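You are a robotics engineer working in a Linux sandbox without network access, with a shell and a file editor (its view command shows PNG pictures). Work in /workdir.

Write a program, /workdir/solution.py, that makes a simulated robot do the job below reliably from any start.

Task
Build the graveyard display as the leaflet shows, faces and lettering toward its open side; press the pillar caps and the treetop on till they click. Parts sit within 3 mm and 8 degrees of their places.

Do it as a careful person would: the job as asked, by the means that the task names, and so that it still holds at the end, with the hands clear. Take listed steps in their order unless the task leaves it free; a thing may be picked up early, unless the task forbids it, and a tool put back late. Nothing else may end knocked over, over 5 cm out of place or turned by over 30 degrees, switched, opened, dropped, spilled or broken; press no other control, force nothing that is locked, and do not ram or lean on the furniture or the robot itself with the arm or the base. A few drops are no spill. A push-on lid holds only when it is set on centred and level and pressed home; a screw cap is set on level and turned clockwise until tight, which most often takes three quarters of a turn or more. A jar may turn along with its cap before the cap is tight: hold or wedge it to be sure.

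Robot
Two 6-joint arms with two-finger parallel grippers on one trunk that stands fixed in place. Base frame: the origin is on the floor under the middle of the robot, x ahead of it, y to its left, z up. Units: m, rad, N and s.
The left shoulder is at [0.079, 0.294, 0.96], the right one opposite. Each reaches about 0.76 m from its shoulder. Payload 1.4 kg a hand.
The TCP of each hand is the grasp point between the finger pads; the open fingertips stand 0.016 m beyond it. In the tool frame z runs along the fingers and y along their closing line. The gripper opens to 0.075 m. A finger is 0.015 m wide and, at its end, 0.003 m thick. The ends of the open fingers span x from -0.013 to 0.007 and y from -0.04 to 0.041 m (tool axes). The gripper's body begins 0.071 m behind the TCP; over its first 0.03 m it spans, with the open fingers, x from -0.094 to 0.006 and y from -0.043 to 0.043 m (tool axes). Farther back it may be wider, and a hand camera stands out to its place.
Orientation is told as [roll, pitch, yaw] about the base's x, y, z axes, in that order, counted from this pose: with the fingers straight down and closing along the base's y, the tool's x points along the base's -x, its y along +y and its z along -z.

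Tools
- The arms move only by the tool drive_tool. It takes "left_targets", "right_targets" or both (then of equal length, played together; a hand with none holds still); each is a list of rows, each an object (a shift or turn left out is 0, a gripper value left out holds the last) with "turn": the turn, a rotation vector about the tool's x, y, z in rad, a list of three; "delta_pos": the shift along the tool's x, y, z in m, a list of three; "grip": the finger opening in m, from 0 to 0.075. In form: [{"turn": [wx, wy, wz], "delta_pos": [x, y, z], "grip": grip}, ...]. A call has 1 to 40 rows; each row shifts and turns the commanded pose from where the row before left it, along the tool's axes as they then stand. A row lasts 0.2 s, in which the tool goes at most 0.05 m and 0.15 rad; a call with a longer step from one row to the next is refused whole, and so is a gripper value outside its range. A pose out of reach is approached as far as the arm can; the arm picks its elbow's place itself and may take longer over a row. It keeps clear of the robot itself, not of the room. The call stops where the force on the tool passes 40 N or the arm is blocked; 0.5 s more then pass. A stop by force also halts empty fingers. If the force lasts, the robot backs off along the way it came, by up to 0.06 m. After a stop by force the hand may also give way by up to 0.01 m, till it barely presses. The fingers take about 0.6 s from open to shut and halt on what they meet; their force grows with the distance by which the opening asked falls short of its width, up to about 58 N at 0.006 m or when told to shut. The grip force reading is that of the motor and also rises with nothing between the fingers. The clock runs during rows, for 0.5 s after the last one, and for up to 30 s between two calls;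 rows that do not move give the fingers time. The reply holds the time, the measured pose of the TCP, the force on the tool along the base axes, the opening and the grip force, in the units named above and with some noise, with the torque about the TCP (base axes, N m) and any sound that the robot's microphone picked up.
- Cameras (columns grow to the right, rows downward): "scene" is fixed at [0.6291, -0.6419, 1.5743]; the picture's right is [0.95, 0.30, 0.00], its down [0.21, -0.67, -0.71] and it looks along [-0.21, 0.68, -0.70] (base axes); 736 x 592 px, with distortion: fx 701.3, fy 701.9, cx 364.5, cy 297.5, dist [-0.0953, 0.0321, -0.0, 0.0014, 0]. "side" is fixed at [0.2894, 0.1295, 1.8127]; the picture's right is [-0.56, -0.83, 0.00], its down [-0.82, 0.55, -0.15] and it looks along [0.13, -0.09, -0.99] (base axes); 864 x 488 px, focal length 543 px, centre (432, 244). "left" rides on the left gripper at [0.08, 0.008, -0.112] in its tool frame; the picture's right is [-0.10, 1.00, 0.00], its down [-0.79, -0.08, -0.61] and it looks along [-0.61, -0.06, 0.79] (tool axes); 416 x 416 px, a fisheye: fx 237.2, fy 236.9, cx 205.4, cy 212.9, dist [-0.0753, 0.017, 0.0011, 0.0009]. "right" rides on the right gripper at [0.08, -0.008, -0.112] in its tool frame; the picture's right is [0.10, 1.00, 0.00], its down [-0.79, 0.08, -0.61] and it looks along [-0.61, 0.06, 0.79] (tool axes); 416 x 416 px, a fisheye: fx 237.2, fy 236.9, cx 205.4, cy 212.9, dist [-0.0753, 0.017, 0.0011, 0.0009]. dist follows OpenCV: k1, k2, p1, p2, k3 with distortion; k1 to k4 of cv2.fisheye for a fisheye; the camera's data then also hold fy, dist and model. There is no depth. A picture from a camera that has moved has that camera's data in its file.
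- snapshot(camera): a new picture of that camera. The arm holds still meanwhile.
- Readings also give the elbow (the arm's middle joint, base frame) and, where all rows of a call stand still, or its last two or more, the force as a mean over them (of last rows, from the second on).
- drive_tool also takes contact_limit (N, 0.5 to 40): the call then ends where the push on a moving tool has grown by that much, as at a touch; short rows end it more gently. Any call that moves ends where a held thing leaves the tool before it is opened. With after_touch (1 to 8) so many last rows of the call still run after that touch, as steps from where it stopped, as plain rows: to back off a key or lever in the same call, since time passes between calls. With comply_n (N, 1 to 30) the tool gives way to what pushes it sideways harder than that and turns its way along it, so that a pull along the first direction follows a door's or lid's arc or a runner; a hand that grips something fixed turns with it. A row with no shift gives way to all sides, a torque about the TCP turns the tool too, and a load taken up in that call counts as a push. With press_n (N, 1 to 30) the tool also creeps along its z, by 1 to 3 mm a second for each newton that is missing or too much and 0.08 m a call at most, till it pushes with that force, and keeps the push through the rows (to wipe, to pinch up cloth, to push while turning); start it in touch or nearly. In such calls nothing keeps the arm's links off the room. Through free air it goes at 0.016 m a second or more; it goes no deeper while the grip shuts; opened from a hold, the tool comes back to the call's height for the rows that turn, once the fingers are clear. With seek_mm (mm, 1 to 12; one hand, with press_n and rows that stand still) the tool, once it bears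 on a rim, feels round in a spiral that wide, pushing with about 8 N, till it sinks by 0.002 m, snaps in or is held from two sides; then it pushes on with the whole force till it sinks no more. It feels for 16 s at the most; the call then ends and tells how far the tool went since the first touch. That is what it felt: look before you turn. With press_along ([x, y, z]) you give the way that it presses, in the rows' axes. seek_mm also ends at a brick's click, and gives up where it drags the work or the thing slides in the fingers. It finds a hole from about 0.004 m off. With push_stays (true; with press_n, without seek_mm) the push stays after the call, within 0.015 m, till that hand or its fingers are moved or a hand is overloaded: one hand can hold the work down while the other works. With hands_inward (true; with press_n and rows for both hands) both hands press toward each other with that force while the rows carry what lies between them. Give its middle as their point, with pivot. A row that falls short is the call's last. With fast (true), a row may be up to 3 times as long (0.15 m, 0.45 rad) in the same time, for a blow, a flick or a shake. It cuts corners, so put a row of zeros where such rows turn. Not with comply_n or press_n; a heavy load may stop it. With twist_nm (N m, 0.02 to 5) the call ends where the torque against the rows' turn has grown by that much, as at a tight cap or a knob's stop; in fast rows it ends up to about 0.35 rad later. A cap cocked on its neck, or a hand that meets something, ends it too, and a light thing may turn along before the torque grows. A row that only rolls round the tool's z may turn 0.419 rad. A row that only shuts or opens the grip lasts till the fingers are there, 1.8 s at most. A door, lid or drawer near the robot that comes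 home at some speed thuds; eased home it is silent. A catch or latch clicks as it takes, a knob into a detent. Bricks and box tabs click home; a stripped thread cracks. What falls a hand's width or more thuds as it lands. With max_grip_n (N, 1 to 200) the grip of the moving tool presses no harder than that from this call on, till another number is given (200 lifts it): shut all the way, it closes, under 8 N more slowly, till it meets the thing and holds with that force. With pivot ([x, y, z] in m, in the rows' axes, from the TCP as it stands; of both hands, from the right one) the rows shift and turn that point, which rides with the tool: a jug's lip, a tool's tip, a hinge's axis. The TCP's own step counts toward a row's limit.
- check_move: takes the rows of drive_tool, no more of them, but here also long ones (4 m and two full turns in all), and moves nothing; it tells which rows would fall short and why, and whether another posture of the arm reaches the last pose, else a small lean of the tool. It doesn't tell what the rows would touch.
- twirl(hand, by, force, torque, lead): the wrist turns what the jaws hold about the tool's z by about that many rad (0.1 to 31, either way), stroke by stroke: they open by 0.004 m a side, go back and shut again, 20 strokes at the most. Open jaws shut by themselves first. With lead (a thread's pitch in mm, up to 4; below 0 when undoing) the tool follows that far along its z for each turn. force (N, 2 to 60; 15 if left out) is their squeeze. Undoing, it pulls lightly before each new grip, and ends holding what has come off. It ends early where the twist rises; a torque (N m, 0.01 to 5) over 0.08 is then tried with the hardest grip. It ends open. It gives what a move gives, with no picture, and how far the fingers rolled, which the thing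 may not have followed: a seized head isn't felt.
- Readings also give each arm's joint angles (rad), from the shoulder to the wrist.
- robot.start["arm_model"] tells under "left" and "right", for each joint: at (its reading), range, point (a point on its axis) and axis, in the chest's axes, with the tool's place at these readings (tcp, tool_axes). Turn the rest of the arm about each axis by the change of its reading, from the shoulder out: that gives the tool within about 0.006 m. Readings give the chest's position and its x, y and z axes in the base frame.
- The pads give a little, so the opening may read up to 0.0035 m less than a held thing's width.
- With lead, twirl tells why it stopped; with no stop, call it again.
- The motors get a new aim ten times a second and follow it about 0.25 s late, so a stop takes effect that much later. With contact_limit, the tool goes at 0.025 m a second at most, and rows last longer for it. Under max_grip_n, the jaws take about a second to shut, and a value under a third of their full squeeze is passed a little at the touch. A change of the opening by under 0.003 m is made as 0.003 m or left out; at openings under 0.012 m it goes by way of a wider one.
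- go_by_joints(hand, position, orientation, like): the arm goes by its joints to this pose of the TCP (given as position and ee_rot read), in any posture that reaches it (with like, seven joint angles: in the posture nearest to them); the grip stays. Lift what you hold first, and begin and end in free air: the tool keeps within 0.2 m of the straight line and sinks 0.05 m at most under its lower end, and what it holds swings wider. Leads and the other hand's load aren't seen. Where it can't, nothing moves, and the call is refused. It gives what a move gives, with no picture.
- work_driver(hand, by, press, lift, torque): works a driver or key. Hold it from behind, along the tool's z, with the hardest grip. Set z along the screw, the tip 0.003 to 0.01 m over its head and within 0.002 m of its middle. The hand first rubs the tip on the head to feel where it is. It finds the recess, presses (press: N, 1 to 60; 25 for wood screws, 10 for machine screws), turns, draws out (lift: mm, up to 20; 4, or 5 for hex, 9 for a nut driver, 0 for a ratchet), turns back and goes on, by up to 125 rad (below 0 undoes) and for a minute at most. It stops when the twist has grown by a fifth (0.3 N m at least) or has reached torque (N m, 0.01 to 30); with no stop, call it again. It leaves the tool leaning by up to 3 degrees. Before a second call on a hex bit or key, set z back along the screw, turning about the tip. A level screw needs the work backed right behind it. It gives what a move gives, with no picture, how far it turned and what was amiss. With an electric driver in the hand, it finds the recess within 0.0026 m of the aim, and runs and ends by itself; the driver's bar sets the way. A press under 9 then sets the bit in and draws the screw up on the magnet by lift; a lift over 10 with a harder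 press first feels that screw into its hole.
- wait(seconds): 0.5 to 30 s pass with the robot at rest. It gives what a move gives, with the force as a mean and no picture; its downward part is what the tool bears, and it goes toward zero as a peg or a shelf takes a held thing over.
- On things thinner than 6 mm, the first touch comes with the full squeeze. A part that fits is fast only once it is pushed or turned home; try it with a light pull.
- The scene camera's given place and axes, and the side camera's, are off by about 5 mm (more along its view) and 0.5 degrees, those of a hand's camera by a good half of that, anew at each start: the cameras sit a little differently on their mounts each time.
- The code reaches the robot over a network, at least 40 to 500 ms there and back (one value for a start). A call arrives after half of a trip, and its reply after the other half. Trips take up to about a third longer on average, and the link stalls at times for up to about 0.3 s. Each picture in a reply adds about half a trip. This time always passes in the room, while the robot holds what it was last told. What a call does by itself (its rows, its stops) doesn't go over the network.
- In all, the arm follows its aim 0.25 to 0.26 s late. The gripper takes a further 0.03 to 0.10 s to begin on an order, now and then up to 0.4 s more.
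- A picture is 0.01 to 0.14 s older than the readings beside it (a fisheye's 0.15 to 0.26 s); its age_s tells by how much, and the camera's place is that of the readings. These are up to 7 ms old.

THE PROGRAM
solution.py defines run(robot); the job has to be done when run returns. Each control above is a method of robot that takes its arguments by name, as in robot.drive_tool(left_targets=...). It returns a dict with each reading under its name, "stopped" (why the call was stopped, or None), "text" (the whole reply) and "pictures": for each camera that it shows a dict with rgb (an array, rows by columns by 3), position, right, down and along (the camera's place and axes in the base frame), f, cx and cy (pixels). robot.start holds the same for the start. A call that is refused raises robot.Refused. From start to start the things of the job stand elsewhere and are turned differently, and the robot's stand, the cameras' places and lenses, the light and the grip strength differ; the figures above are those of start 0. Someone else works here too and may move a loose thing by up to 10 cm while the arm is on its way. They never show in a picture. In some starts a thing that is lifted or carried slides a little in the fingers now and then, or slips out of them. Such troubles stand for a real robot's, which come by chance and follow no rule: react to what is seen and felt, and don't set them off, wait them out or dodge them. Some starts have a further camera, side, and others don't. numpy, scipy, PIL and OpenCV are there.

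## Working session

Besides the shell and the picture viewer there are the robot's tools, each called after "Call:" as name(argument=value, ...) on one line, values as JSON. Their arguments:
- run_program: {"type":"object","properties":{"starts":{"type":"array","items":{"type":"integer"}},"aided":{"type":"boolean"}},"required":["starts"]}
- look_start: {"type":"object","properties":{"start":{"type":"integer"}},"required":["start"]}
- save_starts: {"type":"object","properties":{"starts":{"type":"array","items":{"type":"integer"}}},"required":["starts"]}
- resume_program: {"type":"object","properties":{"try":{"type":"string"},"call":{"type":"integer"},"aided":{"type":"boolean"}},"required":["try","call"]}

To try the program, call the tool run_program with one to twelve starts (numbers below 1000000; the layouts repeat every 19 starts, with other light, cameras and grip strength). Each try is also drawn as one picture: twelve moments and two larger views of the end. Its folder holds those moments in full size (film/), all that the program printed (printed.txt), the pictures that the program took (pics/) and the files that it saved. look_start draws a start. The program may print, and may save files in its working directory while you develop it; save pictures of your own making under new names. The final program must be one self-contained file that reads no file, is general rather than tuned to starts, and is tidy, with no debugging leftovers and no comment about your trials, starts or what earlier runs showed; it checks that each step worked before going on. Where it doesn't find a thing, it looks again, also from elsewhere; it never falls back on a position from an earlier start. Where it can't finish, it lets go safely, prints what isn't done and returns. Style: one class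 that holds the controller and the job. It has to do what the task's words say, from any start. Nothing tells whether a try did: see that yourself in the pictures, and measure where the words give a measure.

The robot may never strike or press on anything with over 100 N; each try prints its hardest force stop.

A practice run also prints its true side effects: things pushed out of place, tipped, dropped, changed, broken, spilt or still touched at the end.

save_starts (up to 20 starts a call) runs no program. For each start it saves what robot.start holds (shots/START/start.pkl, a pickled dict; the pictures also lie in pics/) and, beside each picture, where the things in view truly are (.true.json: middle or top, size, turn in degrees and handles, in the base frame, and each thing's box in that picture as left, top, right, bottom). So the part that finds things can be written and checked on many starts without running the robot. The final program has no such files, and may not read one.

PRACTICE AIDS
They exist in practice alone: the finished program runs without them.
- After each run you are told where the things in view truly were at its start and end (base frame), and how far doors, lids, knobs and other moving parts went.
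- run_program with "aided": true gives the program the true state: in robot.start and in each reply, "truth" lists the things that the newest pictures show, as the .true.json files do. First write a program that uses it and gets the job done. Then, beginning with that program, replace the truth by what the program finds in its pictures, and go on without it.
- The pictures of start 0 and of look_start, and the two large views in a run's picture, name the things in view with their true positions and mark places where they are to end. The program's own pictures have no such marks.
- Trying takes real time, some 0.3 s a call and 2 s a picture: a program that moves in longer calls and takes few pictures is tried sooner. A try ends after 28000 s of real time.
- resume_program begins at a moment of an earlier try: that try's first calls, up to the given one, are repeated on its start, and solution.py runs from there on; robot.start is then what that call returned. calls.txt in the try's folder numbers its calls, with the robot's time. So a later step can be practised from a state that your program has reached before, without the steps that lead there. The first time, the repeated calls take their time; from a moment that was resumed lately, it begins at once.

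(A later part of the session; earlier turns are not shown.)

```bash
cd /workdir; for d in runs/072_start*; do echo "== $d"; grep -aE "TROUBLE|SIZED|END|Not done|is built|Traceback|Error" $d/printed.txt | sed 's/  */ /g' | cut -c1-140 | awk '{k=$2 $3 $4 $5 $6 $7; c[k]++; if (c[k]<=3) print}' ; done
```

```text
== runs/072_start0
49 TROUBLE dropped on purpose treetop [430.6 211.4 814.5]
49 TROUBLE the treetop has slipped out of the fingers
63 SIZED treetop 3 views 7 was 84 84@-82 c3152 | 91@99 c7331? | 96@104 c7442? | 78@-83 c7603?
82 SIZED treetop 3 views 6 was 85 85@-2 c2627? | 79@-1 c6420? | 97@177 c6571? | 95@-176 c6620?
218 TROUBLE dropped on purpose doll [648.2 -120.7 795.3]
218 TROUBLE the doll has slipped out of the fingers
233 SIZED doll 3 views 13 was 90 93@171 c3664? | 93@-135 c6980 | 86@171 c7984 | 90@-175 c8588
233 SIZEDTRUE doll tilt 91 yaw -72.0 mine 173 [-2.8 -3.3 -0.1]
257 SIZED doll 3 views 19 was 0 1@-132 c3688? | 2@-16 c7443 | 2@137 c8330 | 2@70 c9039
257 SIZEDTRUE doll tilt 0 yaw -24.0 mine -25 [-3.6 -0.3 1.0]
291 TROUBLE dropped on purpose ghost [420.3 -29.3 805.1]
291 TROUBLE the ghost has slipped out of the fingers
306 SIZED ghost 3 views 19 was 0 1@-3 c1948? | 1@12 c2181? | 0@-1 c2302 | 0@29 c2351
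306 SIZEDTRUE ghost tilt 0 yaw -66.0 mine -67 [-1.2 -0.4 -0.4]
574 TROUBLE dropped on purpose cap [466.0 208.4 814.5]
574 TROUBLE the cap has slipped out of the fingers
588 SIZED cap 3 views 27 was 0 109@-116 c2593 | 1@2 c2881 | 92@-89 c2933 | 89@122 c2967
687 SIZED cap 3 views 22 was 108 111@-59 c743 | 2@38 c1099 | 88@-170 c1118 | 106@80 c1142
707 SIZED cap 3 views 5 was 2 1@100 c196 | 150@-100 c874?
The graveyard display is built.
775 END t 1748.0 cpu 154 real 1928 mem 249
== runs/072_start1
47 TROUBLE dropped on purpose yellow pumpkin [458.5 20.5 801.6]
47 TROUBLE the yellow pumpkin has slipped out of the fingers
62 SIZED yellow pumpkin 3 views 35 was 0 1@-51 c1737 | 178@-178 c2265? | 82@13 c2473 | 103@-176 c2485
62 SIZEDTRUE yellow pumpkin tilt 0 yaw 148.0 mine 2 [5.8 -8.1 0.1]
112 TROUBLE dropped on purpose mound [467.5 4.7 793.2]
112 TROUBLE the mound has slipped out of the fingers
138 SIZED mound 3 views 36 was 66 74@-158 c3970? | 110@20 c5598? | 166@-119 c5684 | 99@61 c5729
138 SIZEDTRUE mound tilt 76 yaw -91.0 mine 45 [5.0 -7.6 -1.5]
173 SIZED mound 3 views 51 was 90 89@82 c2784 | 177@18 c3870 | 1@-170 c3902 | 95@-95 c4048
173 SIZEDTRUE mound tilt 90 yaw 83.0 mine -99 [3.3 -5.7 0.1]
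194 SIZED mound 3 views 12 was 0 0@146 c2060 | 176@-176 c4828?
194 SIZEDTRUE mound tilt 0 yaw 61.0 mine 60 [7.2 -6.0 1.1]
257 TROUBLE dropped on purpose headstone [509.1 14.4 817.5]
257 TROUBLE the headstone has slipped out of the fingers
272 SIZED headstone 3 views 21 was 90 91@85 c2793 | 91@85 c2971 | 89@-97 c4327 | 90@-96 c4386?
272 SIZEDTRUE headstone tilt 90 yaw -4.0 mine -5 [6.4 -8.4 -0.2]
297 SIZED headstone 3 views 21 was 89 90@-119 c1524 | 91@-119 c1691 | 85@63 c2443 | 85@63 c2482?
297 SIZEDTRUE headstone tilt 90 yaw 152.0 mine 152 [7.4 -6.0 -0.1]
320 SIZED headstone 3 views 16 was 0 1@-161 c559 | 1@-164 c605 | 179@170 c1112? | 178@165 c1114?
320 SIZEDTRUE headstone tilt 0 yaw -179.0 mine -179 [8.0 -5.7 -0.8]
364 TROUBLE dropped on purpose doll [411.7 7.3 793.1]
364 TROUBLE the doll has slipped out of the fingers
378 SIZED doll 3 views 18 was 0 1@-161 c6479? | 2@76 c11160 | 2@-31 c12200 | 2@30 c12978
378 SIZEDTRUE doll tilt 0 yaw -81.0 mine -82 [5.2 -6.3 1.6]
469 TROUBLE dropped on purpose pillar [499.1 115.9 813.9]
469 TROUBLE the pillar has slipped out of the fingers
481 SIZED pillar 3 views 9 was 90 89@-6 c2038 | 91@174 c3030
481 SIZEDTRUE pillar tilt 90 yaw -95.0 mine 174 [6.7 -8.1 -0.2]
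569 SIZED pillar 3 views 8 was 89 91@-91 c1600? | 89@89 c3086
569 SIZEDTRUE pillar tilt 90 yaw 180.0 mine 89 [3.4 -6.6 -0.1]
589 SIZED pillar 3 views 8 was 0 0@-55 c1707 | 178@-80 c4053?
589 SIZEDTRUE pillar tilt 0 yaw -29.0 mine 60 [7.9 -5.5 0.5]
699 TROUBLE dropped on purpose cap [461.3 35.2 831.6]
699 TROUBLE the cap has slipped out of the fingers
712 SIZED cap 3 views 35 was 0 1@-178 c5203 | 115@-77 c5755 | 68@129 c5766 | 65@95 c5847
712 TROUBLE no way to move the cap
727 SIZED cap 3 views 35 was 0 0@-127 c5705 | 89@-98 c6108 | 110@-65 c6258 | 120@20 c6290
727 TROUBLE no way to move the cap
753 SIZED cap 3 views 5 was 0 1@-168 c523 | 148@106 c1376?
The graveyard display is built.
894 END t 2314.6 cpu 295 real 2455 mem 252
== runs/072_start10
45 TROUBLE dropped on purpose mound [423.1 211.5 838.3]
45 TROUBLE the mound has slipped out of the fingers
57 SIZED mound 3 views 12 was 0 1@-46 c2587 | 177@-46 c4623?
57 SIZEDTRUE mound tilt 0 yaw 151.0 mine 150 [-2.5 -11.2 1.3]
65 TROUBLE dropped on purpose cap [436.4 71.8 790.9]
65 TROUBLE the cap has slipped out of the fingers
80 SIZED cap 3 views 5 was 0 0@60 c335 | 148@-178 c963?
99 SIZED cap 3 views 9 was 0 1@-123 c296 | 117@88 c753 | 120@8 c783 | 143@-157 c946?
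132 TROUBLE dropped on purpose yellow pumpkin [508.8 -51.0 790.3]
132 TROUBLE the yellow pumpkin has slipped out of the fingers
148 SIZED yellow pumpkin 3 views 35 was 0 133@-13 c919 | 96@-129 c1123 | 91@-78 c1213 | 90@-168 c1220
148 SIZEDTRUE yellow pumpkin tilt 133 yaw -92.0 mine 162 [-7.7 -13.2 -0.2]
168 SIZED yellow pumpkin 3 views 35 was 139 133@95 c1727 | 40@-84 c2117? | 94@-123 c2501 | 137@-52 c2518
168 SIZEDTRUE yellow pumpkin tilt 131 yaw 41.0 mine -81 [-9.9 -10.6 -0.8]
187 SIZED yellow pumpkin 3 views 35 was 88 129@138 c827 | 99@125 c1434 | 135@-177 c1481 | 87@-48 c1557
187 SIZEDTRUE yellow pumpkin tilt 133 yaw 81.0 mine -41 [-10.2 -11.1 0.4]
207 SIZEDTRUE yellow pumpkin tilt 132 yaw 118.0 mine -1 [-10.2 -11.0 -0.3]
228 SIZEDTRUE yellow pumpkin tilt 131 yaw 134.0 mine -17 [-10.5 -10.7 -0.3]
248 SIZEDTRUE yellow pumpkin tilt 131 yaw -173.0 mine -14 [-10.6 -10.9 -0.2]
267 SIZEDTRUE yellow pumpkin tilt 133 yaw 160.0 mine 71 [-9.5 -10.7 -0.1]
290 SIZEDTRUE yellow pumpkin tilt 107 yaw 58.0 mine -36 [-9.8 -10.9 0.1]
292 TROUBLE there is no room for the hand
309 SIZEDTRUE yellow pumpkin tilt 107 yaw 58.0 mine -34 [-10.6 -10.8 1.0]
330 SIZEDTRUE yellow pumpkin tilt 0 yaw -103.0 mine 1 [-10.2 -11.4 0.5]
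505 TROUBLE dropped on purpose ghost [482.0 -146.6 781.8]
505 TROUBLE the ghost has slipped out of the fingers
520 SIZED ghost 3 views 34 was 90 94@77 c722 | 94@77 c785 | 94@78 c951 | 95@77 c1186
520 SIZEDTRUE ghost tilt 95 yaw 172.0 mine 173 [-10.9 -12.9 1.1]
530 TROUBLE no way to move the ghost
544 SIZED ghost 3 views 36 was 90 93@77 c517 | 94@77 c555 | 94@77 c684 | 71@-109 c857?
544 SIZEDTRUE ghost tilt 95 yaw 172.0 mine 174 [-10.8 -12.7 1.0]
553 TROUBLE no way to move the ghost
562 TROUBLE no way to move the ghost
580 SIZED ghost 3 views 38 was 90 95@76 c552 | 96@76 c627? | 95@76 c748 | 81@-117 c968
580 SIZEDTRUE ghost tilt 95 yaw 172.0 mine 173 [-10.8 -12.3 0.9]
622 SIZED ghost 3 views 35 was 90 92@77 c982 | 91@79 c1025 | 93@77 c1172 | 83@-111 c1444
667 SIZED ghost 3 views 38 was 90 93@77 c466 | 93@76 c544 | 93@77 c642 | 94@76 c877
Traceback (most recent call last):
RuntimeError: no way to move the ghost
Traceback (most recent call last):
688 END t 2258.5 cpu 384 real 2173 mem 266
== runs/072_start11
59 TROUBLE dropped on purpose yellow pumpkin [409.2 182.9 810.7]
59 TROUBLE the yellow pumpkin has slipped out of the fingers
72 SIZED yellow pumpkin 3 views 35 was 0 134@-130 c1031 | 81@68 c1776 | 105@-127 c1794 | 143@48 c1894
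72 SIZEDTRUE yellow pumpkin tilt 133 yaw -83.0 mine 59 [-4.0 0.7 0.4]
95 SIZED yellow pumpkin 3 views 35 was 132 126@175 c1274 | 93@142 c1771 | 90@-153 c1855 | 83@-43 c1858
95 SIZEDTRUE yellow pumpkin tilt 131 yaw -166.0 mine -14 [-3.3 2.0 0.4]
123 SIZED yellow pumpkin 3 views 35 was 91 132@50 c707 | 103@61 c1269 | 88@-126 c1345 | 95@-158 c1384
123 SIZEDTRUE yellow pumpkin tilt 132 yaw 153.0 mine -121 [-4.1 1.7 0.8]
143 TROUBLE the yellow pumpkin is not where it was
158 SIZEDTRUE yellow pumpkin tilt 132 yaw 1.0 mine 68 [-4.5 0.3 -0.0]
177 SIZEDTRUE yellow pumpkin tilt 107 yaw -84.0 mine -6 [-4.3 1.2 -0.4]
201 SIZEDTRUE yellow pumpkin tilt 0 yaw 86.0 mine 8 [-4.4 0.8 0.3]
292 TROUBLE dropped on purpose cross [481.6 36.5 781.0]
292 TROUBLE the cross has slipped out of the fingers
309 SIZED cross 3 views 10 was 90 91@-169 c3531 | 90@12 c6774
309 SIZEDTRUE cross tilt 90 yaw -78.0 mine -78 [-4.2 1.6 -0.2]
342 SIZED cross 3 views 9 was 93 90@121 c913? | 89@-59 c2333
342 SIZEDTRUE cross tilt 90 yaw -149.0 mine 32 [-4.2 1.7 -1.0]
387 TROUBLE dropped on purpose headstone [510.7 22.3 825.5]
387 TROUBLE the headstone has slipped out of the fingers
401 SIZED headstone 3 views 17 was 90 90@-36 c1893 | 90@-37 c2112? | 90@144 c2661 | 90@144 c2699
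401 SIZEDTRUE headstone tilt 90 yaw -127.0 mine -126 [-3.5 0.7 -0.6]
408 SIZED treetop 3 views 6 was 84 84@-110 c2355 | 76@-106 c6781? | 103@74 c6952? | 94@70 c7123?
430 SIZED headstone 3 views 17 was 91 89@-91 c2151 | 90@-91 c2350? | 87@91 c3120? | 87@91 c3122?
430 SIZEDTRUE headstone tilt 90 yaw 180.0 mine -180 [-2.9 1.7 -1.0]
452 SIZED headstone 3 views 20 was 0 0@-81 c1097 | 1@-101 c1117 | 177@147 c1565? | 177@150 c1592?
452 SIZEDTRUE headstone tilt 0 yaw -29.0 mine -29 [-3.4 1.2 -0.7]
718 TROUBLE dropped on purpose fence [471.4 43.4 836.8]
718 TROUBLE the fence has slipped out of the fingers
731 SIZED fence 3 views 18 was 0 80@-109 c30731 | 108@71 c30824 | 95@-73 c31058 | 3@-122 c31212
731 SIZEDTRUE fence tilt 77 yaw -23.0 mine -22 [4.9 3.4 -35.8]
734 TROUBLE the fence is not where it was
750 SIZED fence 3 views 16 was 0 78@-107 c33903 | 103@76 c34091 | 4@48 c34422 | 168@-173 c35380?
750 SIZEDTRUE fence tilt 77 yaw -23.0 mine -22 [2.0 6.2 -34.8]
774 SIZED fence 3 views 26 was 0 99@127 c30872 | 98@-84 c30881 | 78@-37 c31011 | 84@92 c31137
774 SIZEDTRUE fence tilt 90 yaw -2.0 mine -141 [-3.6 18.2 -33.0]
774 TROUBLE the fence is out of reach
774 TROUBLE the fence is out of reach
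807 SIZED fence 3 views 17 was 88 88@-94 c23764? | 90@87 c25521? | 94@-55 c31408 | 90@125 c31490
807 SIZEDTRUE fence tilt 90 yaw -2.0 mine 28 [-2.4 4.7 -0.1]
874 TROUBLE dropped on purpose cap [466.1 3.8 854.9]
874 TROUBLE the cap has slipped out of the fingers
899 SIZED cap 3 views 31 was 17 1@146 c1479 | 112@107 c1705 | 120@57 c1740 | 116@-153 c1750
901 TROUBLE there is no room for the hand
948 SIZED cap 3 views 5 was 0 0@-172 c362 | 149@-159 c1224?
1006 SIZED cap 3 views 33 was 42 91@-89 c2242 | 86@24 c2363 | 102@155 c2386 | 120@34 c2434
1032 TROUBLE no way to move the cap
1093 SIZED cap 2 views 35 was 142 35@113 c1971? | 142@-71 c2071? | 104@-174 c2558 | 2@-2 c2595
1093 TROUBLE no way to move the cap
1095 TROUBLE no way to move the cap
1160 TROUBLE no cap is to be found
1160 TROUBLE no cap is to be found
1160 TROUBLE no cap is to be found
Not done: front right cap, treetop.
1161 END t 3022.0 cpu 378 real 2911 mem 247
== runs/072_start12
65 TROUBLE dropped on purpose orange pumpkin [430.6 76.0 792.9]
65 TROUBLE the orange pumpkin has slipped out of the fingers
79 SIZED orange pumpkin 3 views 35 was 0 1@-13 c3194? | 176@-99 c3940? | 95@-154 c4371 | 90@23 c4478
79 SIZEDTRUE orange pumpkin tilt 0 yaw 176.0 mine 18 [-11.2 -2.5 -0.4]
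109 TROUBLE dropped on purpose mound [450.8 118.7 781.6]
109 TROUBLE the mound has slipped out of the fingers
125 SIZED mound 3 views 43 was 90 89@117 c1272 | 89@-63 c1880 | 179@-62 c1982 | 97@28 c2550
125 SIZEDTRUE mound tilt 90 yaw 174.0 mine -65 [-10.3 -2.3 -0.4]
144 SIZED mound 3 views 12 was 0 1@-51 c2094? | 178@-88 c5836?
144 SIZEDTRUE mound tilt 0 yaw 91.0 mine -90 [-8.2 -1.2 1.0]
178 TROUBLE dropped on purpose cross [483.7 68.5 784.6]
178 TROUBLE the cross has slipped out of the fingers
193 SIZED cross 3 views 23 was 90 5@-21 c6250 | 73@97 c6679 | 81@132 c6819 | 104@-79 c6839
193 SIZEDTRUE cross tilt 51 yaw -86.0 mine 88 [-14.5 8.2 5.1]
201 TROUBLE the fingers did not get the cross
215 SIZED cross 3 views 21 was 90 97@-89 c7744 | 91@39 c7868 | 84@94 c7941 | 79@-172 c8025
215 SIZEDTRUE cross tilt 51 yaw -86.0 mine -10 [-14.8 -9.1 -19.1]
218 TROUBLE there is no room for the hand
248 SIZED cross 3 views 10 was 90 85@171 c3221 | 99@1 c3866
248 SIZEDTRUE cross tilt 79 yaw 71.0 mine -105 [-9.1 -4.0 -7.2]
250 TROUBLE there is no room for the hand
270 SIZED cross 3 views 13 was 90 100@-7 c4289 | 90@169 c4455 | 100@36 c4617 | 87@-153 c4812
270 SIZEDTRUE cross tilt 79 yaw 71.0 mine 93 [-7.3 -3.5 -6.0]
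273 TROUBLE there is no room for the hand
275 TROUBLE no way to move the cross
297 SIZED cross 3 views 12 was 90 78@171 c3809 | 98@-3 c4359
297 SIZEDTRUE cross tilt 79 yaw 71.0 mine -113 [-9.6 -2.8 -3.6]
304 TROUBLE the fingers did not get the cross
313 SIZED cross 3 views 12 was 74 82@-55 c4220 | 95@119 c4306 | 83@-136 c4492 | 78@-100 c4777
313 SIZEDTRUE cross tilt 90 yaw 41.0 mine 41 [-20.1 7.7 -3.0]
340 SIZED cross 3 views 11 was 90 89@131 c1512 | 92@-48 c2588? | 79@-81 c3873
340 SIZEDTRUE cross tilt 90 yaw 41.0 mine -139 [-11.2 -3.1 -0.9]
361 SIZED cross 3 views 8 was 90 89@91 c663 | 93@-89 c1795
361 SIZEDTRUE cross tilt 90 yaw 1.0 mine -179 [-9.2 0.1 -0.4]
444 TROUBLE dropped on purpose doll [395.4 116.1 792.8]
444 TROUBLE the doll has slipped out of the fingers
458 SIZED doll 3 views 19 was 0 0@136 c7047 | 2@68 c11870 | 1@-51 c12023 | 3@30 c14873
458 SIZEDTRUE doll tilt 0 yaw -88.0 mine -88 [-10.0 -2.5 2.0]
720 TROUBLE dropped on purpose cap [459.1 116.5 869.9]
720 TROUBLE the cap has slipped out of the fingers
734 SIZED cap 3 views 33 was 0 114@119 c5237 | 162@112 c5705? | 3@-95 c5904 | 82@-114 c6021
734 TROUBLE no way to move the cap
749 SIZED cap 3 views 35 was 0 114@120 c5052 | 12@-116 c5510? | 73@-115 c5590 | 102@-49 c5860
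774 SIZED cap 3 views 35 was 0 115@34 c5105 | 16@-87 c5529? | 79@-89 c5680 | 102@-111 c5798
774 TROUBLE the cap is out of reach
774 TROUBLE the cap is out of reach
792 SIZED cap 3 views 35 was 0 112@35 c5000 | 6@-92 c5459? | 75@-86 c5521 | 88@-125 c5593
792 TROUBLE the cap is out of reach
Traceback (most recent call last):
RuntimeError: the cap is out of reach
Traceback (most recent call last):
838 END t 2362.5 cpu 713 real 2795 mem 256
== runs/072_start2
43 SIZED headstone 3 views 23 was 90 90@61 c3232 | 90@61 c3441? | 89@-120 c4189 | 90@-120 c4203?
43 SIZEDTRUE headstone tilt 90 yaw -30.0 mine -30 [1.0 6.8 -1.9]
96 TROUBLE dropped on purpose mound [501.6 116.7 796.8]
96 TROUBLE the mound has slipped out of the fingers
109 SIZED mound 3 views 49 was 90 89@-20 c3239 | 178@166 c3834 | 91@159 c3925 | 89@-109 c4609
109 SIZEDTRUE mound tilt 90 yaw -26.0 mine 161 [-0.4 7.8 -0.7]
129 SIZED mound 3 views 20 was 90 90@-121 c1602 | 176@-129 c3211 | 96@59 c3434 | 78@-70 c4995
129 SIZEDTRUE mound tilt 90 yaw -121.0 mine 58 [-2.0 5.6 -0.4]
137 TROUBLE no clear route
152 SIZED mound 3 views 12 was 0 1@-131 c2444 | 180@162 c5570?
152 SIZEDTRUE mound tilt 0 yaw 59.0 mine 60 [-0.9 6.0 1.2]
205 TROUBLE dropped on purpose headstone [439.0 -114.3 790.4]
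205 TROUBLE the headstone has slipped out of the fingers
221 SIZED headstone 3 views 22 was 90 90@97 c1964? | 90@97 c1991 | 83@-84 c2973? | 83@-84 c2982?
221 SIZEDTRUE headstone tilt 90 yaw -174.0 mine -174 [1.2 6.4 -1.2]
223 TROUBLE no way to move the headstone
237 SIZED headstone 3 views 21 was 90 91@97 c1636 | 91@97 c1659 | 84@-82 c2802 | 84@-83 c2845
< truncated lines 237-246 >
...0.8 6.2 -0.6]
555 TROUBLE the fence has slipped out of the fingers
644 TROUBLE dropped on purpose cap [391.4 340.7 818.9]
644 TROUBLE the cap has slipped out of the fingers
660 SIZED cap 3 views 32 was 0 112@-12 c1085 | 98@-146 c1688 | 10@-87 c1707? | 85@103 c1716
762 SIZED cap 3 views 27 was 111 114@-114 c641 | 88@-135 c1076 | 1@37 c1083 | 91@9 c1102
784 SIZED cap 3 views 5 was 0 1@94 c510 | 151@-162 c1455?
823 TROUBLE dropped on purpose treetop [551.2 -129.1 793.9]
823 TROUBLE the treetop has slipped out of the fingers
839 SIZED treetop 3 views 10 was 0 3@-4 c2724? | 1@-134 c4043 | 2@103 c4146 | 166@-111 c8526?
839 TROUBLE no way to move the treetop
852 SIZED treetop 3 views 7 was 0 3@1 c2505? | 2@117 c3500 | 13@31 c7163? | 176@-120 c7805?
852 TROUBLE no way to move the treetop
870 SIZED treetop 3 views 11 was 0 2@-13 c2730 | 2@107 c2985? | 2@-130 c3313 | 175@12 c6963?
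893 SIZED treetop 3 views 10 was 0 2@-7 c3828 | 3@-131 c4238? | 2@117 c4566 | 176@126 c8840?
916 SIZED treetop 3 views 10 was 0 2@3 c2408? | 2@-142 c3380 | 2@107 c3543 | 169@4 c8291?
Traceback (most recent call last):
RuntimeError: no way to move the treetop
Traceback (most recent call last):
918 END t 2344.6 cpu 382 real 2573 mem 246
== runs/072_start3
45 TROUBLE dropped on purpose yellow pumpkin [438.7 79.0 792.4]
45 TROUBLE the yellow pumpkin has slipped out of the fingers
61 SIZED yellow pumpkin 3 views 35 was 0 1@-161 c1924 | 174@-119 c2424? | 82@82 c2713 | 98@-136 c2738
61 SIZEDTRUE yellow pumpkin tilt 0 yaw -121.0 mine -6 [-10.9 1.1 0.3]
92 TROUBLE dropped on purpose orange pumpkin [359.7 -106.9 813.8]
92 TROUBLE the orange pumpkin has slipped out of the fingers
105 SIZED orange pumpkin 3 views 35 was 0 138@-179 c1479 | 89@125 c2450 | 144@-129 c2454 | 10@20 c2460?
105 SIZEDTRUE orange pumpkin tilt 139 yaw -37.0 mine 1 [-9.8 0.8 0.6]
126 SIZED orange pumpkin 3 views 35 was 83 78@89 c2172 | 98@-94 c2577 | 136@-75 c3037 | 85@60 c3173
126 SIZEDTRUE orange pumpkin tilt 73 yaw 48.0 mine -91 [-10.1 -0.1 0.3]
266 TROUBLE dropped on purpose ghost [470.8 77.2 805.2]
266 TROUBLE the ghost has slipped out of the fingers
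280 SIZED ghost 3 views 36 was 90 96@18 c4087 | 95@18 c4173 | 95@19 c4259 | 95@19 c4303
280 SIZEDTRUE ghost tilt 95 yaw -71.0 mine -68 [-11.1 2.0 0.7]
315 SIZED ghost 3 views 31 was 95 97@-127 c901? | 95@-127 c1270? | 95@-126 c1323 | 95@-127 c1407
315 SIZEDTRUE ghost tilt 95 yaw 142.0 mine 159 [-11.7 2.2 2.1]
339 SIZED ghost 3 views 47 was 0 0@130 c324 | 0@143 c438 | 0@139 c509 | 0@132 c536
339 SIZEDTRUE ghost tilt 0 yaw -112.0 mine -114 [-10.4 0.1 -0.1]
519 TROUBLE dropped on purpose fence [500.8 205.5 853.5]
519 TROUBLE the fence has slipped out of the fingers
532 SIZED fence 3 views 7 was 0 3@-155 c11275 | 176@24 c12946?
532 SIZEDTRUE fence tilt 0 yaw -90.0 mine 92 [3.0 -1.9 9.1]
603 TROUBLE there is no room for the hand
646 TROUBLE the fence does not go in
650 TROUBLE there is no room for the hand
651 TROUBLE no way to move the fence
651 TROUBLE no way to move the fence
651 TROUBLE no way to move the fence
Traceback (most recent call last):
RuntimeError: no way to move the fence
Traceback (most recent call last):
651 END t 1592.0 cpu 191 real 1832 mem 250
== runs/072_start4
45 TROUBLE dropped on purpose pillar [380.5 123.0 801.8]
45 TROUBLE the pillar has slipped out of the fingers
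60 SIZED pillar 3 views 10 was 90 90@-73 c1211 | 87@109 c2640?
60 SIZEDTRUE pillar tilt 90 yaw -86.0 mine 109 [1.4 -2.1 0.2]
62 TROUBLE the plinth is not where it was
120 TROUBLE dropped on purpose mound [518.8 87.0 828.1]
120 TROUBLE the mound has slipped out of the fingers
134 SIZED mound 3 views 34 was 90 91@-53 c2396 | 176@-58 c3854 | 93@125 c4056 | 89@-116 c5187
134 SIZEDTRUE mound tilt 90 yaw -54.0 mine 125 [1.9 -4.9 -0.7]
155 SIZED mound 3 views 28 was 88 88@-57 c1400 | 179@-3 c1806 | 0@-150 c1946 | 91@125 c2565
155 SIZEDTRUE mound tilt 90 yaw -56.0 mine 124 [1.5 -3.4 -0.4]
179 SIZED mound 3 views 12 was 0 0@-4 c2377 | 136@-121 c7299?
179 SIZEDTRUE mound tilt 0 yaw 60.0 mine 59 [2.6 -2.4 1.4]
293 TROUBLE dropped on purpose trunk [593.3 60.1 821.8]
293 TROUBLE the trunk has slipped out of the fingers
306 SIZED trunk 3 views 9 was 90 91@45 c1454 | 89@-132 c2473
306 SIZEDTRUE trunk tilt 92 yaw -46.0 mine -134 [3.4 -4.7 0.2]
306 TROUBLE no way to move the trunk
321 SIZED trunk 3 views 7 was 90 93@45 c2179 | 80@-141 c3501?
321 SIZEDTRUE trunk tilt 92 yaw -46.0 mine -135 [3.5 -4.2 0.1]
346 SIZED trunk 3 views 8 was 90 91@42 c1608 | 87@-139 c2521
346 SIZEDTRUE trunk tilt 92 yaw 126.0 mine -139 [2.5 -4.5 -0.4]
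370 SIZED trunk 3 views 8 was 90 91@17 c1617? | 84@-163 c3002
370 SIZEDTRUE trunk tilt 92 yaw 100.0 mine -166 [2.7 -4.8 -0.8]
392 SIZED trunk 3 views 8 was 90 93@8 c2481 | 80@-175 c3981?
392 SIZEDTRUE trunk tilt 92 yaw 93.0 mine -170 [2.7 -3.8 -0.2]
415 SIZED trunk 3 views 7 was 91 91@-121 c787? | 80@61 c2343?
415 SIZEDTRUE trunk tilt 92 yaw -38.0 mine 60 [2.4 -3.3 0.5]
438 SIZED trunk 3 views 5 was 0 0@-21 c580 | 177@40 c3197?
438 SIZEDTRUE trunk tilt 0 yaw 83.0 mine 1 [0.1 -3.2 0.0]
666 TROUBLE dropped on purpose cap [563.6 245.4 839.5]
666 TROUBLE the cap has slipped out of the fingers
679 SIZED cap 3 views 35 was 0 0@-179 c4473 | 127@22 c5439 | 125@65 c5572 | 73@-170 c6027
802 SIZED treetop 3 views 6 was 84 83@113 c1379 | 83@120 c6601? | 96@-66 c6688? | 83@-68 c6912?
The graveyard display is built.
845 END t 1989.0 cpu 197 real 2252 mem 262
== runs/072_start5
72 TROUBLE dropped on purpose cap [381.4 249.8 815.1]
72 TROUBLE the cap has slipped out of the fingers
87 SIZED cap 3 views 30 was 0 116@-28 c1647 | 87@-137 c1821 | 84@86 c1838 | 2@64 c1886
119 TROUBLE dropped on purpose yellow pumpkin [400.6 45.2 792.8]
119 TROUBLE the yellow pumpkin has slipped out of the fingers
135 SIZED yellow pumpkin 3 views 35 was 0 1@28 c3581 | 179@-14 c4256? | 92@74 c4576 | 94@-119 c4607
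135 SIZEDTRUE yellow pumpkin tilt 0 yaw 57.0 mine -0 [-2.5 8.2 0.3]
206 TROUBLE dropped on purpose cross [508.6 -30.6 783.3]
206 TROUBLE the cross has slipped out of the fingers
222 SIZED cross 3 views 11 was 90 89@39 c1195 | 91@-142 c2514
222 SIZEDTRUE cross tilt 90 yaw 128.0 mine 128 [-1.0 11.0 -0.4]
241 SIZED cross 3 views 9 was 89 89@89 c824? | 92@-91 c2174?
241 SIZEDTRUE cross tilt 90 yaw 179.0 mine -1 [0.8 7.8 -1.1]
250 TROUBLE there is no room for the hand
263 SIZED cross 3 views 7 was 91 90@89 c753 | 88@-91 c2232
263 SIZEDTRUE cross tilt 90 yaw 178.0 mine 179 [1.5 8.4 -1.7]
309 TROUBLE dropped on purpose headstone [567.2 -26.6 853.6]
309 TROUBLE the headstone has slipped out of the fingers
322 SIZED headstone 3 views 19 was 90 90@59 c541? | 90@59 c568? | 89@-121 c1288 | 90@-122 c1298
322 SIZEDTRUE headstone tilt 90 yaw 148.0 mine 149 [0.9 8.6 -1.0]
345 SIZED headstone 3 views 19 was 89 90@92 c552 | 90@92 c554 | 90@-88 c1330 | 88@-90 c1341
345 SIZEDTRUE headstone tilt 90 yaw -179.0 mine -179 [1.7 8.0 -0.9]
366 SIZED headstone 3 views 17 was 0 0@112 c434 | 0@109 c443 | 179@152 c739? | 179@151 c780?
366 SIZEDTRUE headstone tilt 0 yaw 119.0 mine 120 [1.1 8.3 -0.5]
419 SIZED doll 3 views 13 was 87 92@84 c5271 | 88@86 c11594 | 90@93 c13189 | 105@-94 c15469?
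419 SIZEDTRUE doll tilt 91 yaw -159.0 mine 88 [1.1 10.2 -0.3]
442 SIZED doll 3 views 10 was 88 92@150 c5071? | 89@151 c10493 | 80@-37 c12395? | 86@147 c12534?
442 SIZEDTRUE doll tilt 91 yaw -95.0 mine 152 [-0.2 8.8 -0.3]
627 TROUBLE dropped on purpose fence [514.4 39.4 827.3]
627 TROUBLE the fence has slipped out of the fingers
641 SIZED fence 3 views 7 was 90 89@-7 c9350 | 91@173 c11806
641 SIZEDTRUE fence tilt 90 yaw -98.0 mine 85 [-3.6 12.0 0.8]
720 SIZED fence 3 views 7 was 89 93@91 c12970 | 92@-89 c17723
720 SIZEDTRUE fence tilt 90 yaw 0.0 mine -179 [-5.5 9.1 0.8]
735 TROUBLE the fingers did not get the fence
751 SIZED fence 3 views 8 was 90 92@92 c16821 | 90@-87 c20973
751 SIZEDTRUE fence tilt 90 yaw 2.0 mine -178 [-5.4 9.2 0.2]
759 TROUBLE the fingers did not get the fence
766 SIZED fence 3 views 6 was 90 85@93 c13519 | 87@-95 c28170?
766 SIZEDTRUE fence tilt 90 yaw 2.0 mine -175 [-5.0 9.0 0.3]
775 TROUBLE the fingers did not get the fence
794 SIZED fence 3 views 8 was 90 94@91 c16540 | 90@-89 c20184
794 SIZEDTRUE fence tilt 90 yaw 1.0 mine -178 [-5.2 9.8 0.1]
812 SIZED fence 3 views 6 was 91 95@90 c11988 | 87@-92 c20795?
812 SIZEDTRUE fence tilt 90 yaw 1.0 mine -178 [-5.1 9.9 0.4]
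842 SIZED fence 3 views 8 was 90 95@93 c16273 | 90@-88 c20350
842 SIZEDTRUE fence tilt 90 yaw 1.0 mine -179 [-5.8 10.2 1.3]
862 SIZED fence 3 views 9 was 89 87@91 c12688 | 96@-89 c16542
862 SIZEDTRUE fence tilt 90 yaw 0.0 mine -178 [-4.9 8.0 0.4]
864 TROUBLE there is no room for the hand
996 SIZED cap 3 views 29 was 113 113@86 c638? | 86@101 c941 | 93@-150 c994 | 120@-133 c1001
1016 SIZED cap 3 views 5 was 2 1@64 c376 | 159@125 c1343?
1060 SIZED treetop 3 views 6 was 84 83@-92 c1289 | 75@-87 c6090? | 91@82 c6557? | 91@87 c6581?
The graveyard display is built.
1105 END t 2755.7 cpu 262 real 2843 mem 250
== runs/072_start6
65 TROUBLE dropped on purpose treetop [458.0 -110.5 795.8]
65 TROUBLE the treetop has slipped out of the fingers
82 SIZED treetop 3 views 6 was 84 85@4 c1649? | 83@3 c4406? | 105@-169 c5121? | 114@-174 c5151?
120 TROUBLE dropped on purpose orange pumpkin [508.8 183.2 789.5]
120 TROUBLE the orange pumpkin has slipped out of the fingers
160 SIZED orange pumpkin 3 views 35 was 0 10@75 c5472? | 91@-27 c6632 | 124@-168 c6691 | 82@-70 c6892
160 SIZEDTRUE orange pumpkin tilt 173 yaw -135.0 mine -4 [8.6 -2.4 9.7]
160 TROUBLE no way to move the orange pumpkin
175 SIZED orange pumpkin 3 views 35 was 0 88@-97 c6078 | 136@128 c6179 | 127@-160 c6308 | 85@-138 c6378
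175 SIZEDTRUE orange pumpkin tilt 173 yaw -135.0 mine 87 [8.1 -5.1 7.5]
238 TROUBLE no orange pumpkin is to be found
238 TROUBLE no orange pumpkin is to be found
238 TROUBLE no orange pumpkin is to be found
Not done: orange pumpkin, mound, cross, headstone, doll, ghost, trunk, back left pillar, back right pillar, front left pillar, front right p
239 END t 703.8 cpu 91 real 899 mem 246
== runs/072_start8
73 TROUBLE dropped on purpose cap [432.5 254.2 777.1]
73 TROUBLE the cap has slipped out of the fingers
88 SIZED cap 3 views 5 was 0 0@-128 c503 | 149@135 c1098?
145 TROUBLE dropped on purpose mound [428.2 -56.8 790.5]
145 TROUBLE the mound has slipped out of the fingers
161 SIZED mound 3 views 18 was 90 91@35 c2417 | 179@-151 c3856 | 88@-144 c4525?
161 SIZEDTRUE mound tilt 90 yaw 51.0 mine -145 [-8.4 -7.3 -0.7]
182 SIZED mound 3 views 12 was 0 0@63 c1587 | 168@-110 c6021?
182 SIZEDTRUE mound tilt 0 yaw -123.0 mine 55 [-7.4 -7.5 0.5]
293 TROUBLE dropped on purpose ghost [527.1 19.0 825.0]
293 TROUBLE the ghost has slipped out of the fingers
307 SIZED ghost 3 views 32 was 90 94@106 c1376 | 94@106 c1395 | 93@106 c1759 | 93@106 c1982?
307 SIZEDTRUE ghost tilt 95 yaw -135.0 mine -158 [-5.5 -10.3 1.0]
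336 SIZED ghost 3 views 34 was 92 95@138 c737 | 97@140 c754? | 94@138 c845 | 94@138 c1273
336 SIZEDTRUE ghost tilt 95 yaw -79.0 mine -142 [-8.1 -9.0 0.6]
358 SIZED ghost 3 views 27 was 0 1@95 c299? | 0@144 c487 | 0@-45 c579 | 0@175 c587
358 SIZEDTRUE ghost tilt 0 yaw -31.0 mine -32 [-8.8 -9.4 -0.4]
608 TROUBLE dropped on purpose fence [608.1 240.9 802.9]
608 TROUBLE the fence has slipped out of the fingers
620 SIZED fence 3 views 9 was 90 95@179 c13575 | 85@-0 c17792
620 SIZEDTRUE fence tilt 90 yaw -89.0 mine -88 [-0.3 -10.2 2.1]
643 SIZED fence 3 views 7 was 90 92@-180 c10106 | 92@-0 c14325
643 SIZEDTRUE fence tilt 90 yaw -89.0 mine -92 [0.6 -7.2 2.7]
782 TROUBLE the fingers do not get to the treetop
790 SIZED treetop 3 views 8 was 84 83@-81 c2064? | 81@-88 c4428 | 95@101 c5260? | 80@-73 c5545?
814 SIZED treetop 3 views 6 was 84 84@118 c1056 | 98@-62 c4944? | 87@115 c5029? | 97@-68 c5221?
The graveyard display is built.
857 END t 1988.3 cpu 182 real 2134 mem 254
== runs/072_start9
65 TROUBLE dropped on purpose headstone [554.0 248.8 800.2]
65 TROUBLE the headstone has slipped out of the fingers
78 SIZED headstone 3 views 26 was 90 90@18 c5222 | 89@18 c5258 | 92@-169 c5701 | 93@-164 c5720?
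78 SIZEDTRUE headstone tilt 90 yaw 108.0 mine 109 [-0.1 -4.4 -0.0]
106 TROUBLE dropped on purpose cap [439.2 251.4 816.5]
106 TROUBLE the cap has slipped out of the fingers
120 SIZED cap 3 views 35 was 0 20@15 c2074? | 107@147 c2097 | 84@-39 c2120 | 79@127 c2133
140 SIZED treetop 3 views 6 was 84 84@-61 c2858 | 83@-63 c6990? | 91@130 c7257? | 97@113 c7321?
178 TROUBLE dropped on purpose orange pumpkin [478.7 -57.9 797.1]
178 TROUBLE the orange pumpkin has slipped out of the fingers
192 SIZED orange pumpkin 3 views 35 was 0 2@-148 c3459? | 175@-51 c4167? | 132@11 c5009 | 132@80 c5056
192 SIZEDTRUE orange pumpkin tilt 0 yaw 130.0 mine -157 [-0.6 -5.7 -0.4]
227 TROUBLE dropped on purpose mound [495.9 -10.8 783.7]
227 TROUBLE the mound has slipped out of the fingers
242 SIZED mound 3 views 55 was 180 153@145 c2959 | 108@-42 c3321 | 169@-35 c3475 | 84@139 c3538
242 SIZEDTRUE mound tilt 146 yaw 143.0 mine -28 [0.4 -4.9 -1.8]
268 SIZED mound 3 views 12 was 87 90@175 c2241 | 177@174 c3814 | 91@-9 c4450
268 SIZEDTRUE mound tilt 90 yaw -5.0 mine -4 [-1.9 -5.4 -0.8]
287 SIZED mound 3 views 12 was 0 0@-19 c2442 | 178@-33 c5766?
287 SIZEDTRUE mound tilt 0 yaw 120.0 mine 119 [-0.8 -5.6 0.4]
359 SIZED headstone 3 views 19 was 88 91@91 c724 | 91@91 c760 | 88@-89 c1546 | 90@-88 c1548
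359 SIZEDTRUE headstone tilt 90 yaw -179.0 mine 180 [1.0 -3.3 0.4]
381 SIZED headstone 3 views 24 was 0 1@-50 c630 | 0@-48 c633 | 179@-141 c879? | 178@-125 c909?
381 SIZEDTRUE headstone tilt 0 yaw 61.0 mine 62 [1.8 -2.8 -0.0]
396 SIZED pillar 3 views 10 was 90 90@-127 c1957 | 86@55 c2946
396 SIZEDTRUE pillar tilt 90 yaw 40.0 mine 54 [0.7 -4.0 -0.2]
426 SIZED headstone 3 views 20 was 0 0@-61 c975 | 0@-75 c1084 | 179@147 c1434? | 179@144 c1471?
426 SIZEDTRUE headstone tilt 0 yaw -70.0 mine -71 [1.1 -3.4 0.2]
592 SIZED pillar 3 views 8 was 91 89@89 c998 | 85@-90 c2054
592 SIZEDTRUE pillar tilt 90 yaw -104.0 mine -92 [1.1 -3.1 -0.2]
615 SIZED cap 3 views 17 was 0 1@120 c546 | 108@-49 c789 | 117@-176 c794 | 115@83 c825
639 TROUBLE no way to move the pillar
640 TROUBLE no way to move the pillar
650 SIZED pillar 2 views 11 was 0 2@-32 c936 | 162@162 c1373? | 89@162 c2063 | 104@-11 c2092
650 SIZEDTRUE pillar tilt 0 yaw 28.0 mine 27 [2.8 -5.5 1.1]
650 TROUBLE no way to move the pillar
666 SIZED pillar 2 views 9 was 0 1@-33 c1034 | 160@158 c1391? | 93@-40 c2217
666 SIZEDTRUE pillar tilt 0 yaw 28.0 mine 27 [2.8 -5.5 1.0]
689 SIZED cap 3 views 5 was 0 1@46 c282 | 150@-54 c938?
713 SIZED pillar 3 views 8 was 0 1@-11 c1132 | 163@171 c1617?
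713 SIZEDTRUE pillar tilt 0 yaw 28.0 mine 27 [1.9 -5.2 1.1]
Traceback (most recent call last):
RuntimeError: no way to move the pillar
Traceback (most recent call last):
713 END t 1927.4 cpu 186 real 1844 mem 248
```

```bash
cd /workdir; grep -aE "PLAN|PLACED (right fence|left fence|back fence)|TROUBLE|FOUND" runs/072_start4/printed.txt | awk '$1>540' | sed 's/  */ /g' | cut -c1-130 | head -40; cat tools/lines.sh; cat tools/pic.py
```

```text
564 PLAN t1335 cpu123 back fence [512.9 351.4] left cost 2.6 to back fence tilts 40 40 w4 z39 lean False
588 PLACED back fence [0.2 0.1 0.0 0.4 -4.0 -0.8] True
588 PLAN t1390 cpu128 left fence [551.1 351.0] left cost 0.8 to left fence tilts 10 10 w4 z39 lean False
613 PLACED left fence [-0.2 0.5 0.0 -0.2 0.4 -0.6] True
613 PLAN t1442 cpu135 right fence [589.3 350.6] left cost 1.9 to right fence tilts 13 10 w4 z39 lean True
648 PLACED right fence [-0.1 0.1 -0.0 0.4 -0.1 0.2] True
657 PLACED right fence [-0.5 -1.0 2.2 0.0 0.0 0.9] True 4 4
657 PLACED left fence [-0.4 0.3 -1.9 0.0 0.0 0.3] True 4 4
657 PLACED back fence [-0.9 0.0 -1.2 -4.2 -0.0 0.3] True 4 4
657 PLAN t1546 cpu155 back left cap [366.1 258.8] left cost 2.1 to back left cap tilts 0 0 w23 z7 lean False
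666 TROUBLE dropped on purpose cap [563.6 245.4 839.5]
666 TROUBLE the cap has slipped out of the fingers
673 FOUND cap [549.5 315.3 754.6] up [0.0 0.0 1.0] yaw 31 [1912.8 3734.0 2752.9] 
679 PLAN t1616 cpu168 back left cap [393.4 328.4] left cost 2.1 to back left cap tilts 0 0 w23 z7 lean False
704 PLAN t1672 cpu170 back right cap [404.2 417.1] left cost 3.7 to back right cap tilts 20 20 w23 z7 lean False
730 PLAN t1721 cpu173 front left cap [535.7 459.1] left cost 1.3 to front left cap tilts 0 0 w23 z7 lean False
757 PLAN t1772 cpu175 front right cap [550.6 314.8] left cost 3.3 to front right cap tilts 0 0 w23 z7 lean False
781 PLAN t1818 cpu179 treetop [628.3 -123.2] right cost 9.7 to [393.6 -18.5] tilts 36 36 w17 z6 lean False
802 PLAN t1880 cpu183 treetop [389.5 -19.1] left cost 4.3 to treetop tilts 32 51 w17 z6 lean False
844 PLACED right fence [-0.7 -0.7 2.1 3.3 0.0 0.6] True 4 4
844 PLACED left fence [0.0 0.1 -1.0 0.0 0.0 1.6] True 3 3
844 PLACED back fence [-0.2 0.0 -0.5 -3.2 -0.1 0.2] False 4 4
#!/bin/bash
# lines.sh RUN from to
awk -v a=$2 -v b=$3 'NF>1 && $1+0>=a && $1+0<=b' /workdir/runs/$1/printed.txt | sed 's/  */ /g' | cut -c1-${4:-130}
import sys,glob,cv2,numpy as np
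sys.path.insert(0,'/workdir/tools'); from tile import tile
# pic.py RUN call... : the pictures taken at these calls (snapshot calls), cropped
d='/workdir/runs/'+sys.argv[1]; snaps=[int(l.split()[0]) for l in open(d+'/calls.txt') if 'snapshot' in l]
fs=[f for f in sorted(glob.glob(d+'/pics/*.png'),key=lambda f:int(f.split('/')[-1].split('_')[0]) if f.split('/')[-1][0].isdigit() else 0) if '/000_' not in f and '_end' not in f]
full='full' in sys.argv; snaps=snaps[-len(fs):]; ims=[]; names=[]
for n in [int(x) for x in sys.argv[2:] if x!='full']:
    k=int(np.argmin(np.abs(np.array(snaps)-n))); im=cv2.imread(fs[k])[::-1,::-1]
    im=im if full else cv2.resize(im[120:340,100:320],None,fx=1.5,fy=1.5,interpolation=cv2.INTER_CUBIC)
    ims.append((255*(im/255.)**.7).astype('uint8')); names.append(str(snaps[k]))
print(len(fs),len(snaps)); cv2.imwrite('/workdir/tmp/a.png',tile(ims,4 if not full else 3,names))
```

```bash
cd /workdir && tools/lines.sh 072_start4 622 657 | grep -vE "opinion (pillar|head|cross|mound|doll|ghost|trunk|yellow|orange)|PLACED (front|back (left|right)|[a-z]+ \[|yellow|orange)|plinth|rack|stand|face " | cut -c1-110; tools/lines.sh 072_start4 835 845 | grep -E "fence"; python tools/ends.py 072_start4 1; cat tools/ends.py
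```

```text
622 pull 4.60 3.00 59.10 [0.8 -0.5 9.5 -0.1 -0.1 0.0]
623 pull 5.30 3.00 59.20 [12.8 0.6 22.2 0.1 -3.0 -0.0]
626 swing 0 0 0.00
626 fence q0.36 s0.8 b1.00 err[2.2 -0.1 -0.9] held [5.4 -0.0 47.3]
628 swing 0 0 0.00
628 fence q0.32 s1.2 b1.00 err[0.7 -0.5 -1.3] held [4.1 -0.1 47.9]
628 pillar q0.16 s3.2 b0.52 err[-0.1 1.2 0.2]
628 pillar q0.32 s1.3 b0.22 err[-0.0 -0.0 0.2]
630 hover [0.4 0.1 8.4] aside [0.0 0.0] F 0.16
631 swing 0 0 0.00
631 fence q0.27 s0.5 b1.00 err[-0.5 0.3 -0.2] held [4.6 0.0 47.8]
631 pillar q0.15 s1.8 b0.51 err[-0.9 1.3 0.2]
631 pillar q0.32 s1.4 b0.08 err[-0.4 -0.3 0.3]
633 hover [-1.1 1.2 0.1] aside [0.0 0.0] F -0.5
634 try [-0.1 0.8 -5.9] aside [0.0 0.0] F 1.5
638 swing 4 0 2.31
638 fence q0.35 s1.2 b1.00 err[-0.8 -0.7 -0.6] held [4.7 0.0 47.7]
640 swing 0 0 0.00
640 fence q0.32 s0.8 b1.00 err[-0.8 -0.9 -1.4] held [5.0 0.1 47.8]
640 down [-1.8 -0.0 7.5] aside [0.0 0.0] F 5.34
641 press 6 [-0.3 0.4 -1.0] [1.8 -0.4 5.1] None 0
642 press 10 [-0.9 0.6 -2.6] [1.2 -0.2 8.0] None 0
643 press 14 [-1.3 0.3 -4.0] [0.4 -0.1 10.5] None 0
645 swing -4 0 2.96
645 fence q0.31 s1.1 b1.00 err[-0.4 -2.2 -0.8] held [5.0 0.1 47.8]
645 down [-2.3 -0.4 4.2] aside [0.0 0.0] F 1.74
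648 fence q0.22 s0.9 b0.64 err[1.8 -1.9 -5.0]
648 PLACED right fence [-0.1 0.1 -0.0 0.4 -0.1 0.2] True
650 opinion fence q0.29 s5.9 b0.70 [nan 0.6 -1.6 -3.6 nan 1.1]
650 opinion fence q0.30 s3.9 b0.63 [-0.8 nan -0.8 nan 1.2 0.3]
650 opinion fence q0.63 s8.8 b0.81 [nan -1.3 2.3 0.7 5.0 1.8]
653 opinion fence q0.32 s6.6 b0.66 [-1.1 nan -1.2 -4.5 -0.4 0.1]
653 opinion fence q0.41 s8.2 b0.64 [nan 0.9 -1.9 -1.0 -5.1 1.3]
653 opinion fence q0.59 s4.4 b0.62 [-1.1 nan 2.2 nan -2.3 0.9]
655 opinion fence q0.36 s9.7 b0.77 [-0.9 nan -2.3 -6.2 1.1 1.8]
655 opinion fence q0.20 s2.7 b0.73 [nan nan -4.0 nan 0.1 nan]
655 opinion fence q0.61 s8.3 b0.73 [nan -1.2 1.3 -1.6 5.3 -0.8]
657 opinion fence q0.29 s6.3 b0.81 [nan -1.1 -0.7 -4.2 nan 0.3]
657 opinion fence q0.39 s7.9 b0.73 [nan 0.3 -2.0 0.0 -5.7 nan]
657 opinion fence q0.22 s4.3 b0.71 [nan -0.8 2.6 nan -2.1 1.1]
657 PLACED right fence [-0.5 -1.0 2.2 0.0 0.0 0.9] True 4 4
657 PLACED left fence [-0.4 0.3 -1.9 0.0 0.0 0.3] True 4 4
657 PLACED back fence [-0.9 0.0 -1.2 -4.2 -0.0 0.3] True 4 4
657 PLAN t1546 cpu155 back left cap [366.1 258.8] left cost 2.1 to back left cap tilts 0 0 w23 z7 lean False
837 opinion fence q0.37 s4.7 b0.41 [nan 0.5 -0.8 -3.2 nan 0.4]
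837 opinion fence q0.34 s7.3 b0.66 [nan 0.2 -1.0 nan 4.0 1.6]
837 opinion fence q0.54 s9.7 b0.75 [nan -0.9 2.2 3.3 3.6 3.0]
839 opinion fence q0.41 s7.2 b0.50 [-0.2 nan -0.5 nan -0.1 nan]
839 opinion fence q0.48 s4.6 b0.70 [-1.0 nan 3.2 nan 0.9 0.2]
841 opinion fence q0.32 s7.0 b0.61 [-0.6 nan -0.6 -4.9 -0.7 -0.2]
841 opinion fence q0.32 s6.8 b0.67 [nan -0.1 -1.4 -1.6 -3.6 1.6]
841 opinion fence q0.38 s3.5 b0.39 [-0.7 nan -1.9 nan -1.4 1.1]
844 opinion fence q0.47 s5.1 b0.79 [nan -0.2 0.3 -3.3 nan 1.0]
844 opinion fence q0.59 s5.3 b0.59 [nan 0.3 -1.0 0.4 nan nan]
844 opinion fence q0.27 s10.3 b0.80 [nan -0.7 2.1 3.3 -6.4 0.6]
844 PLACED right fence [-0.7 -0.7 2.1 3.3 0.0 0.6] True 4 4
844 PLACED left fence [0.0 0.1 -1.0 0.0 0.0 1.6] True 3 3
844 PLACED back fence [-0.2 0.0 -0.5 -3.2 -0.1 0.2] False 4 4
# ends.py RUNPREFIX [per_run] [first] [count]: tiles the last close-ups of each run -> tmp/a.png
import sys,glob,cv2,numpy as np
per=int(sys.argv[2]) if len(sys.argv)>2 else 2; first=int(sys.argv[3]) if len(sys.argv)>3 else 0; count=int(sys.argv[4]) if len(sys.argv)>4 else 12
tiles=[]
for d in sorted(glob.glob(f'/workdir/runs/{sys.argv[1]}*'))[first:first+count]:
    fs=sorted([f for f in glob.glob(d+'/pics/*.png') if f.split('/')[-1][0].isdigit()],key=lambda f:int(f.split('/')[-1].split('_')[0]))[-4:]
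    c=[]
    for f in fs:
        im=cv2.imread(f); x=im.astype(float); m=(x[...,1]>1.45*x[...,0])&(x[...,1]>1.03*x[...,2])&(x[...,1]>15)
        m=cv2.morphologyEx(m.astype(np.uint8),cv2.MORPH_OPEN,np.ones((3,3))); ys,xs=np.nonzero(m)
        if len(xs)<200: continue
        r=int(max(np.percentile(xs,99)-np.percentile(xs,1),np.percentile(ys,99)-np.percentile(ys,1))*0.72)
        cx,cy=int((np.percentile(xs,99)+np.percentile(xs,1))/2),int((np.percentile(ys,99)+np.percentile(ys,1))/2)
        p=cv2.copyMakeBorder(im,300,300,300,300,0)[cy+300-r:cy+300+r,cx+300-r:cx+300+r]
        p=(255*(p/255.)**0.65).astype(np.uint8)[::-1,::-1]
        p=cv2.resize(p,(330,330),interpolation=cv2.INTER_CUBIC); cv2.putText(p,d.split('start')[-1],(4,16),0,0.55,(0,255,255),2)
        c.append((len(xs),p))
    c=[p for _,p in sorted(c,key=lambda t:-t[0])[:per]]; tiles+=c+[np.zeros((330,330,3),np.uint8)]*(per-len(c))
n=6 if len(tiles)>8 else 4
tiles+=[np.zeros((330,330,3),np.uint8)]*(-len(tiles)%n)
cv2.imwrite('/workdir/tmp/a.png',np.vstack([np.hstack(tiles[i:i+n]) for i in range(0,len(tiles),n)]))
```

```bash
cd /workdir && python tools/pic.py 072_start4 640 645 648 650 653 657 full
```

```text
245 245
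```

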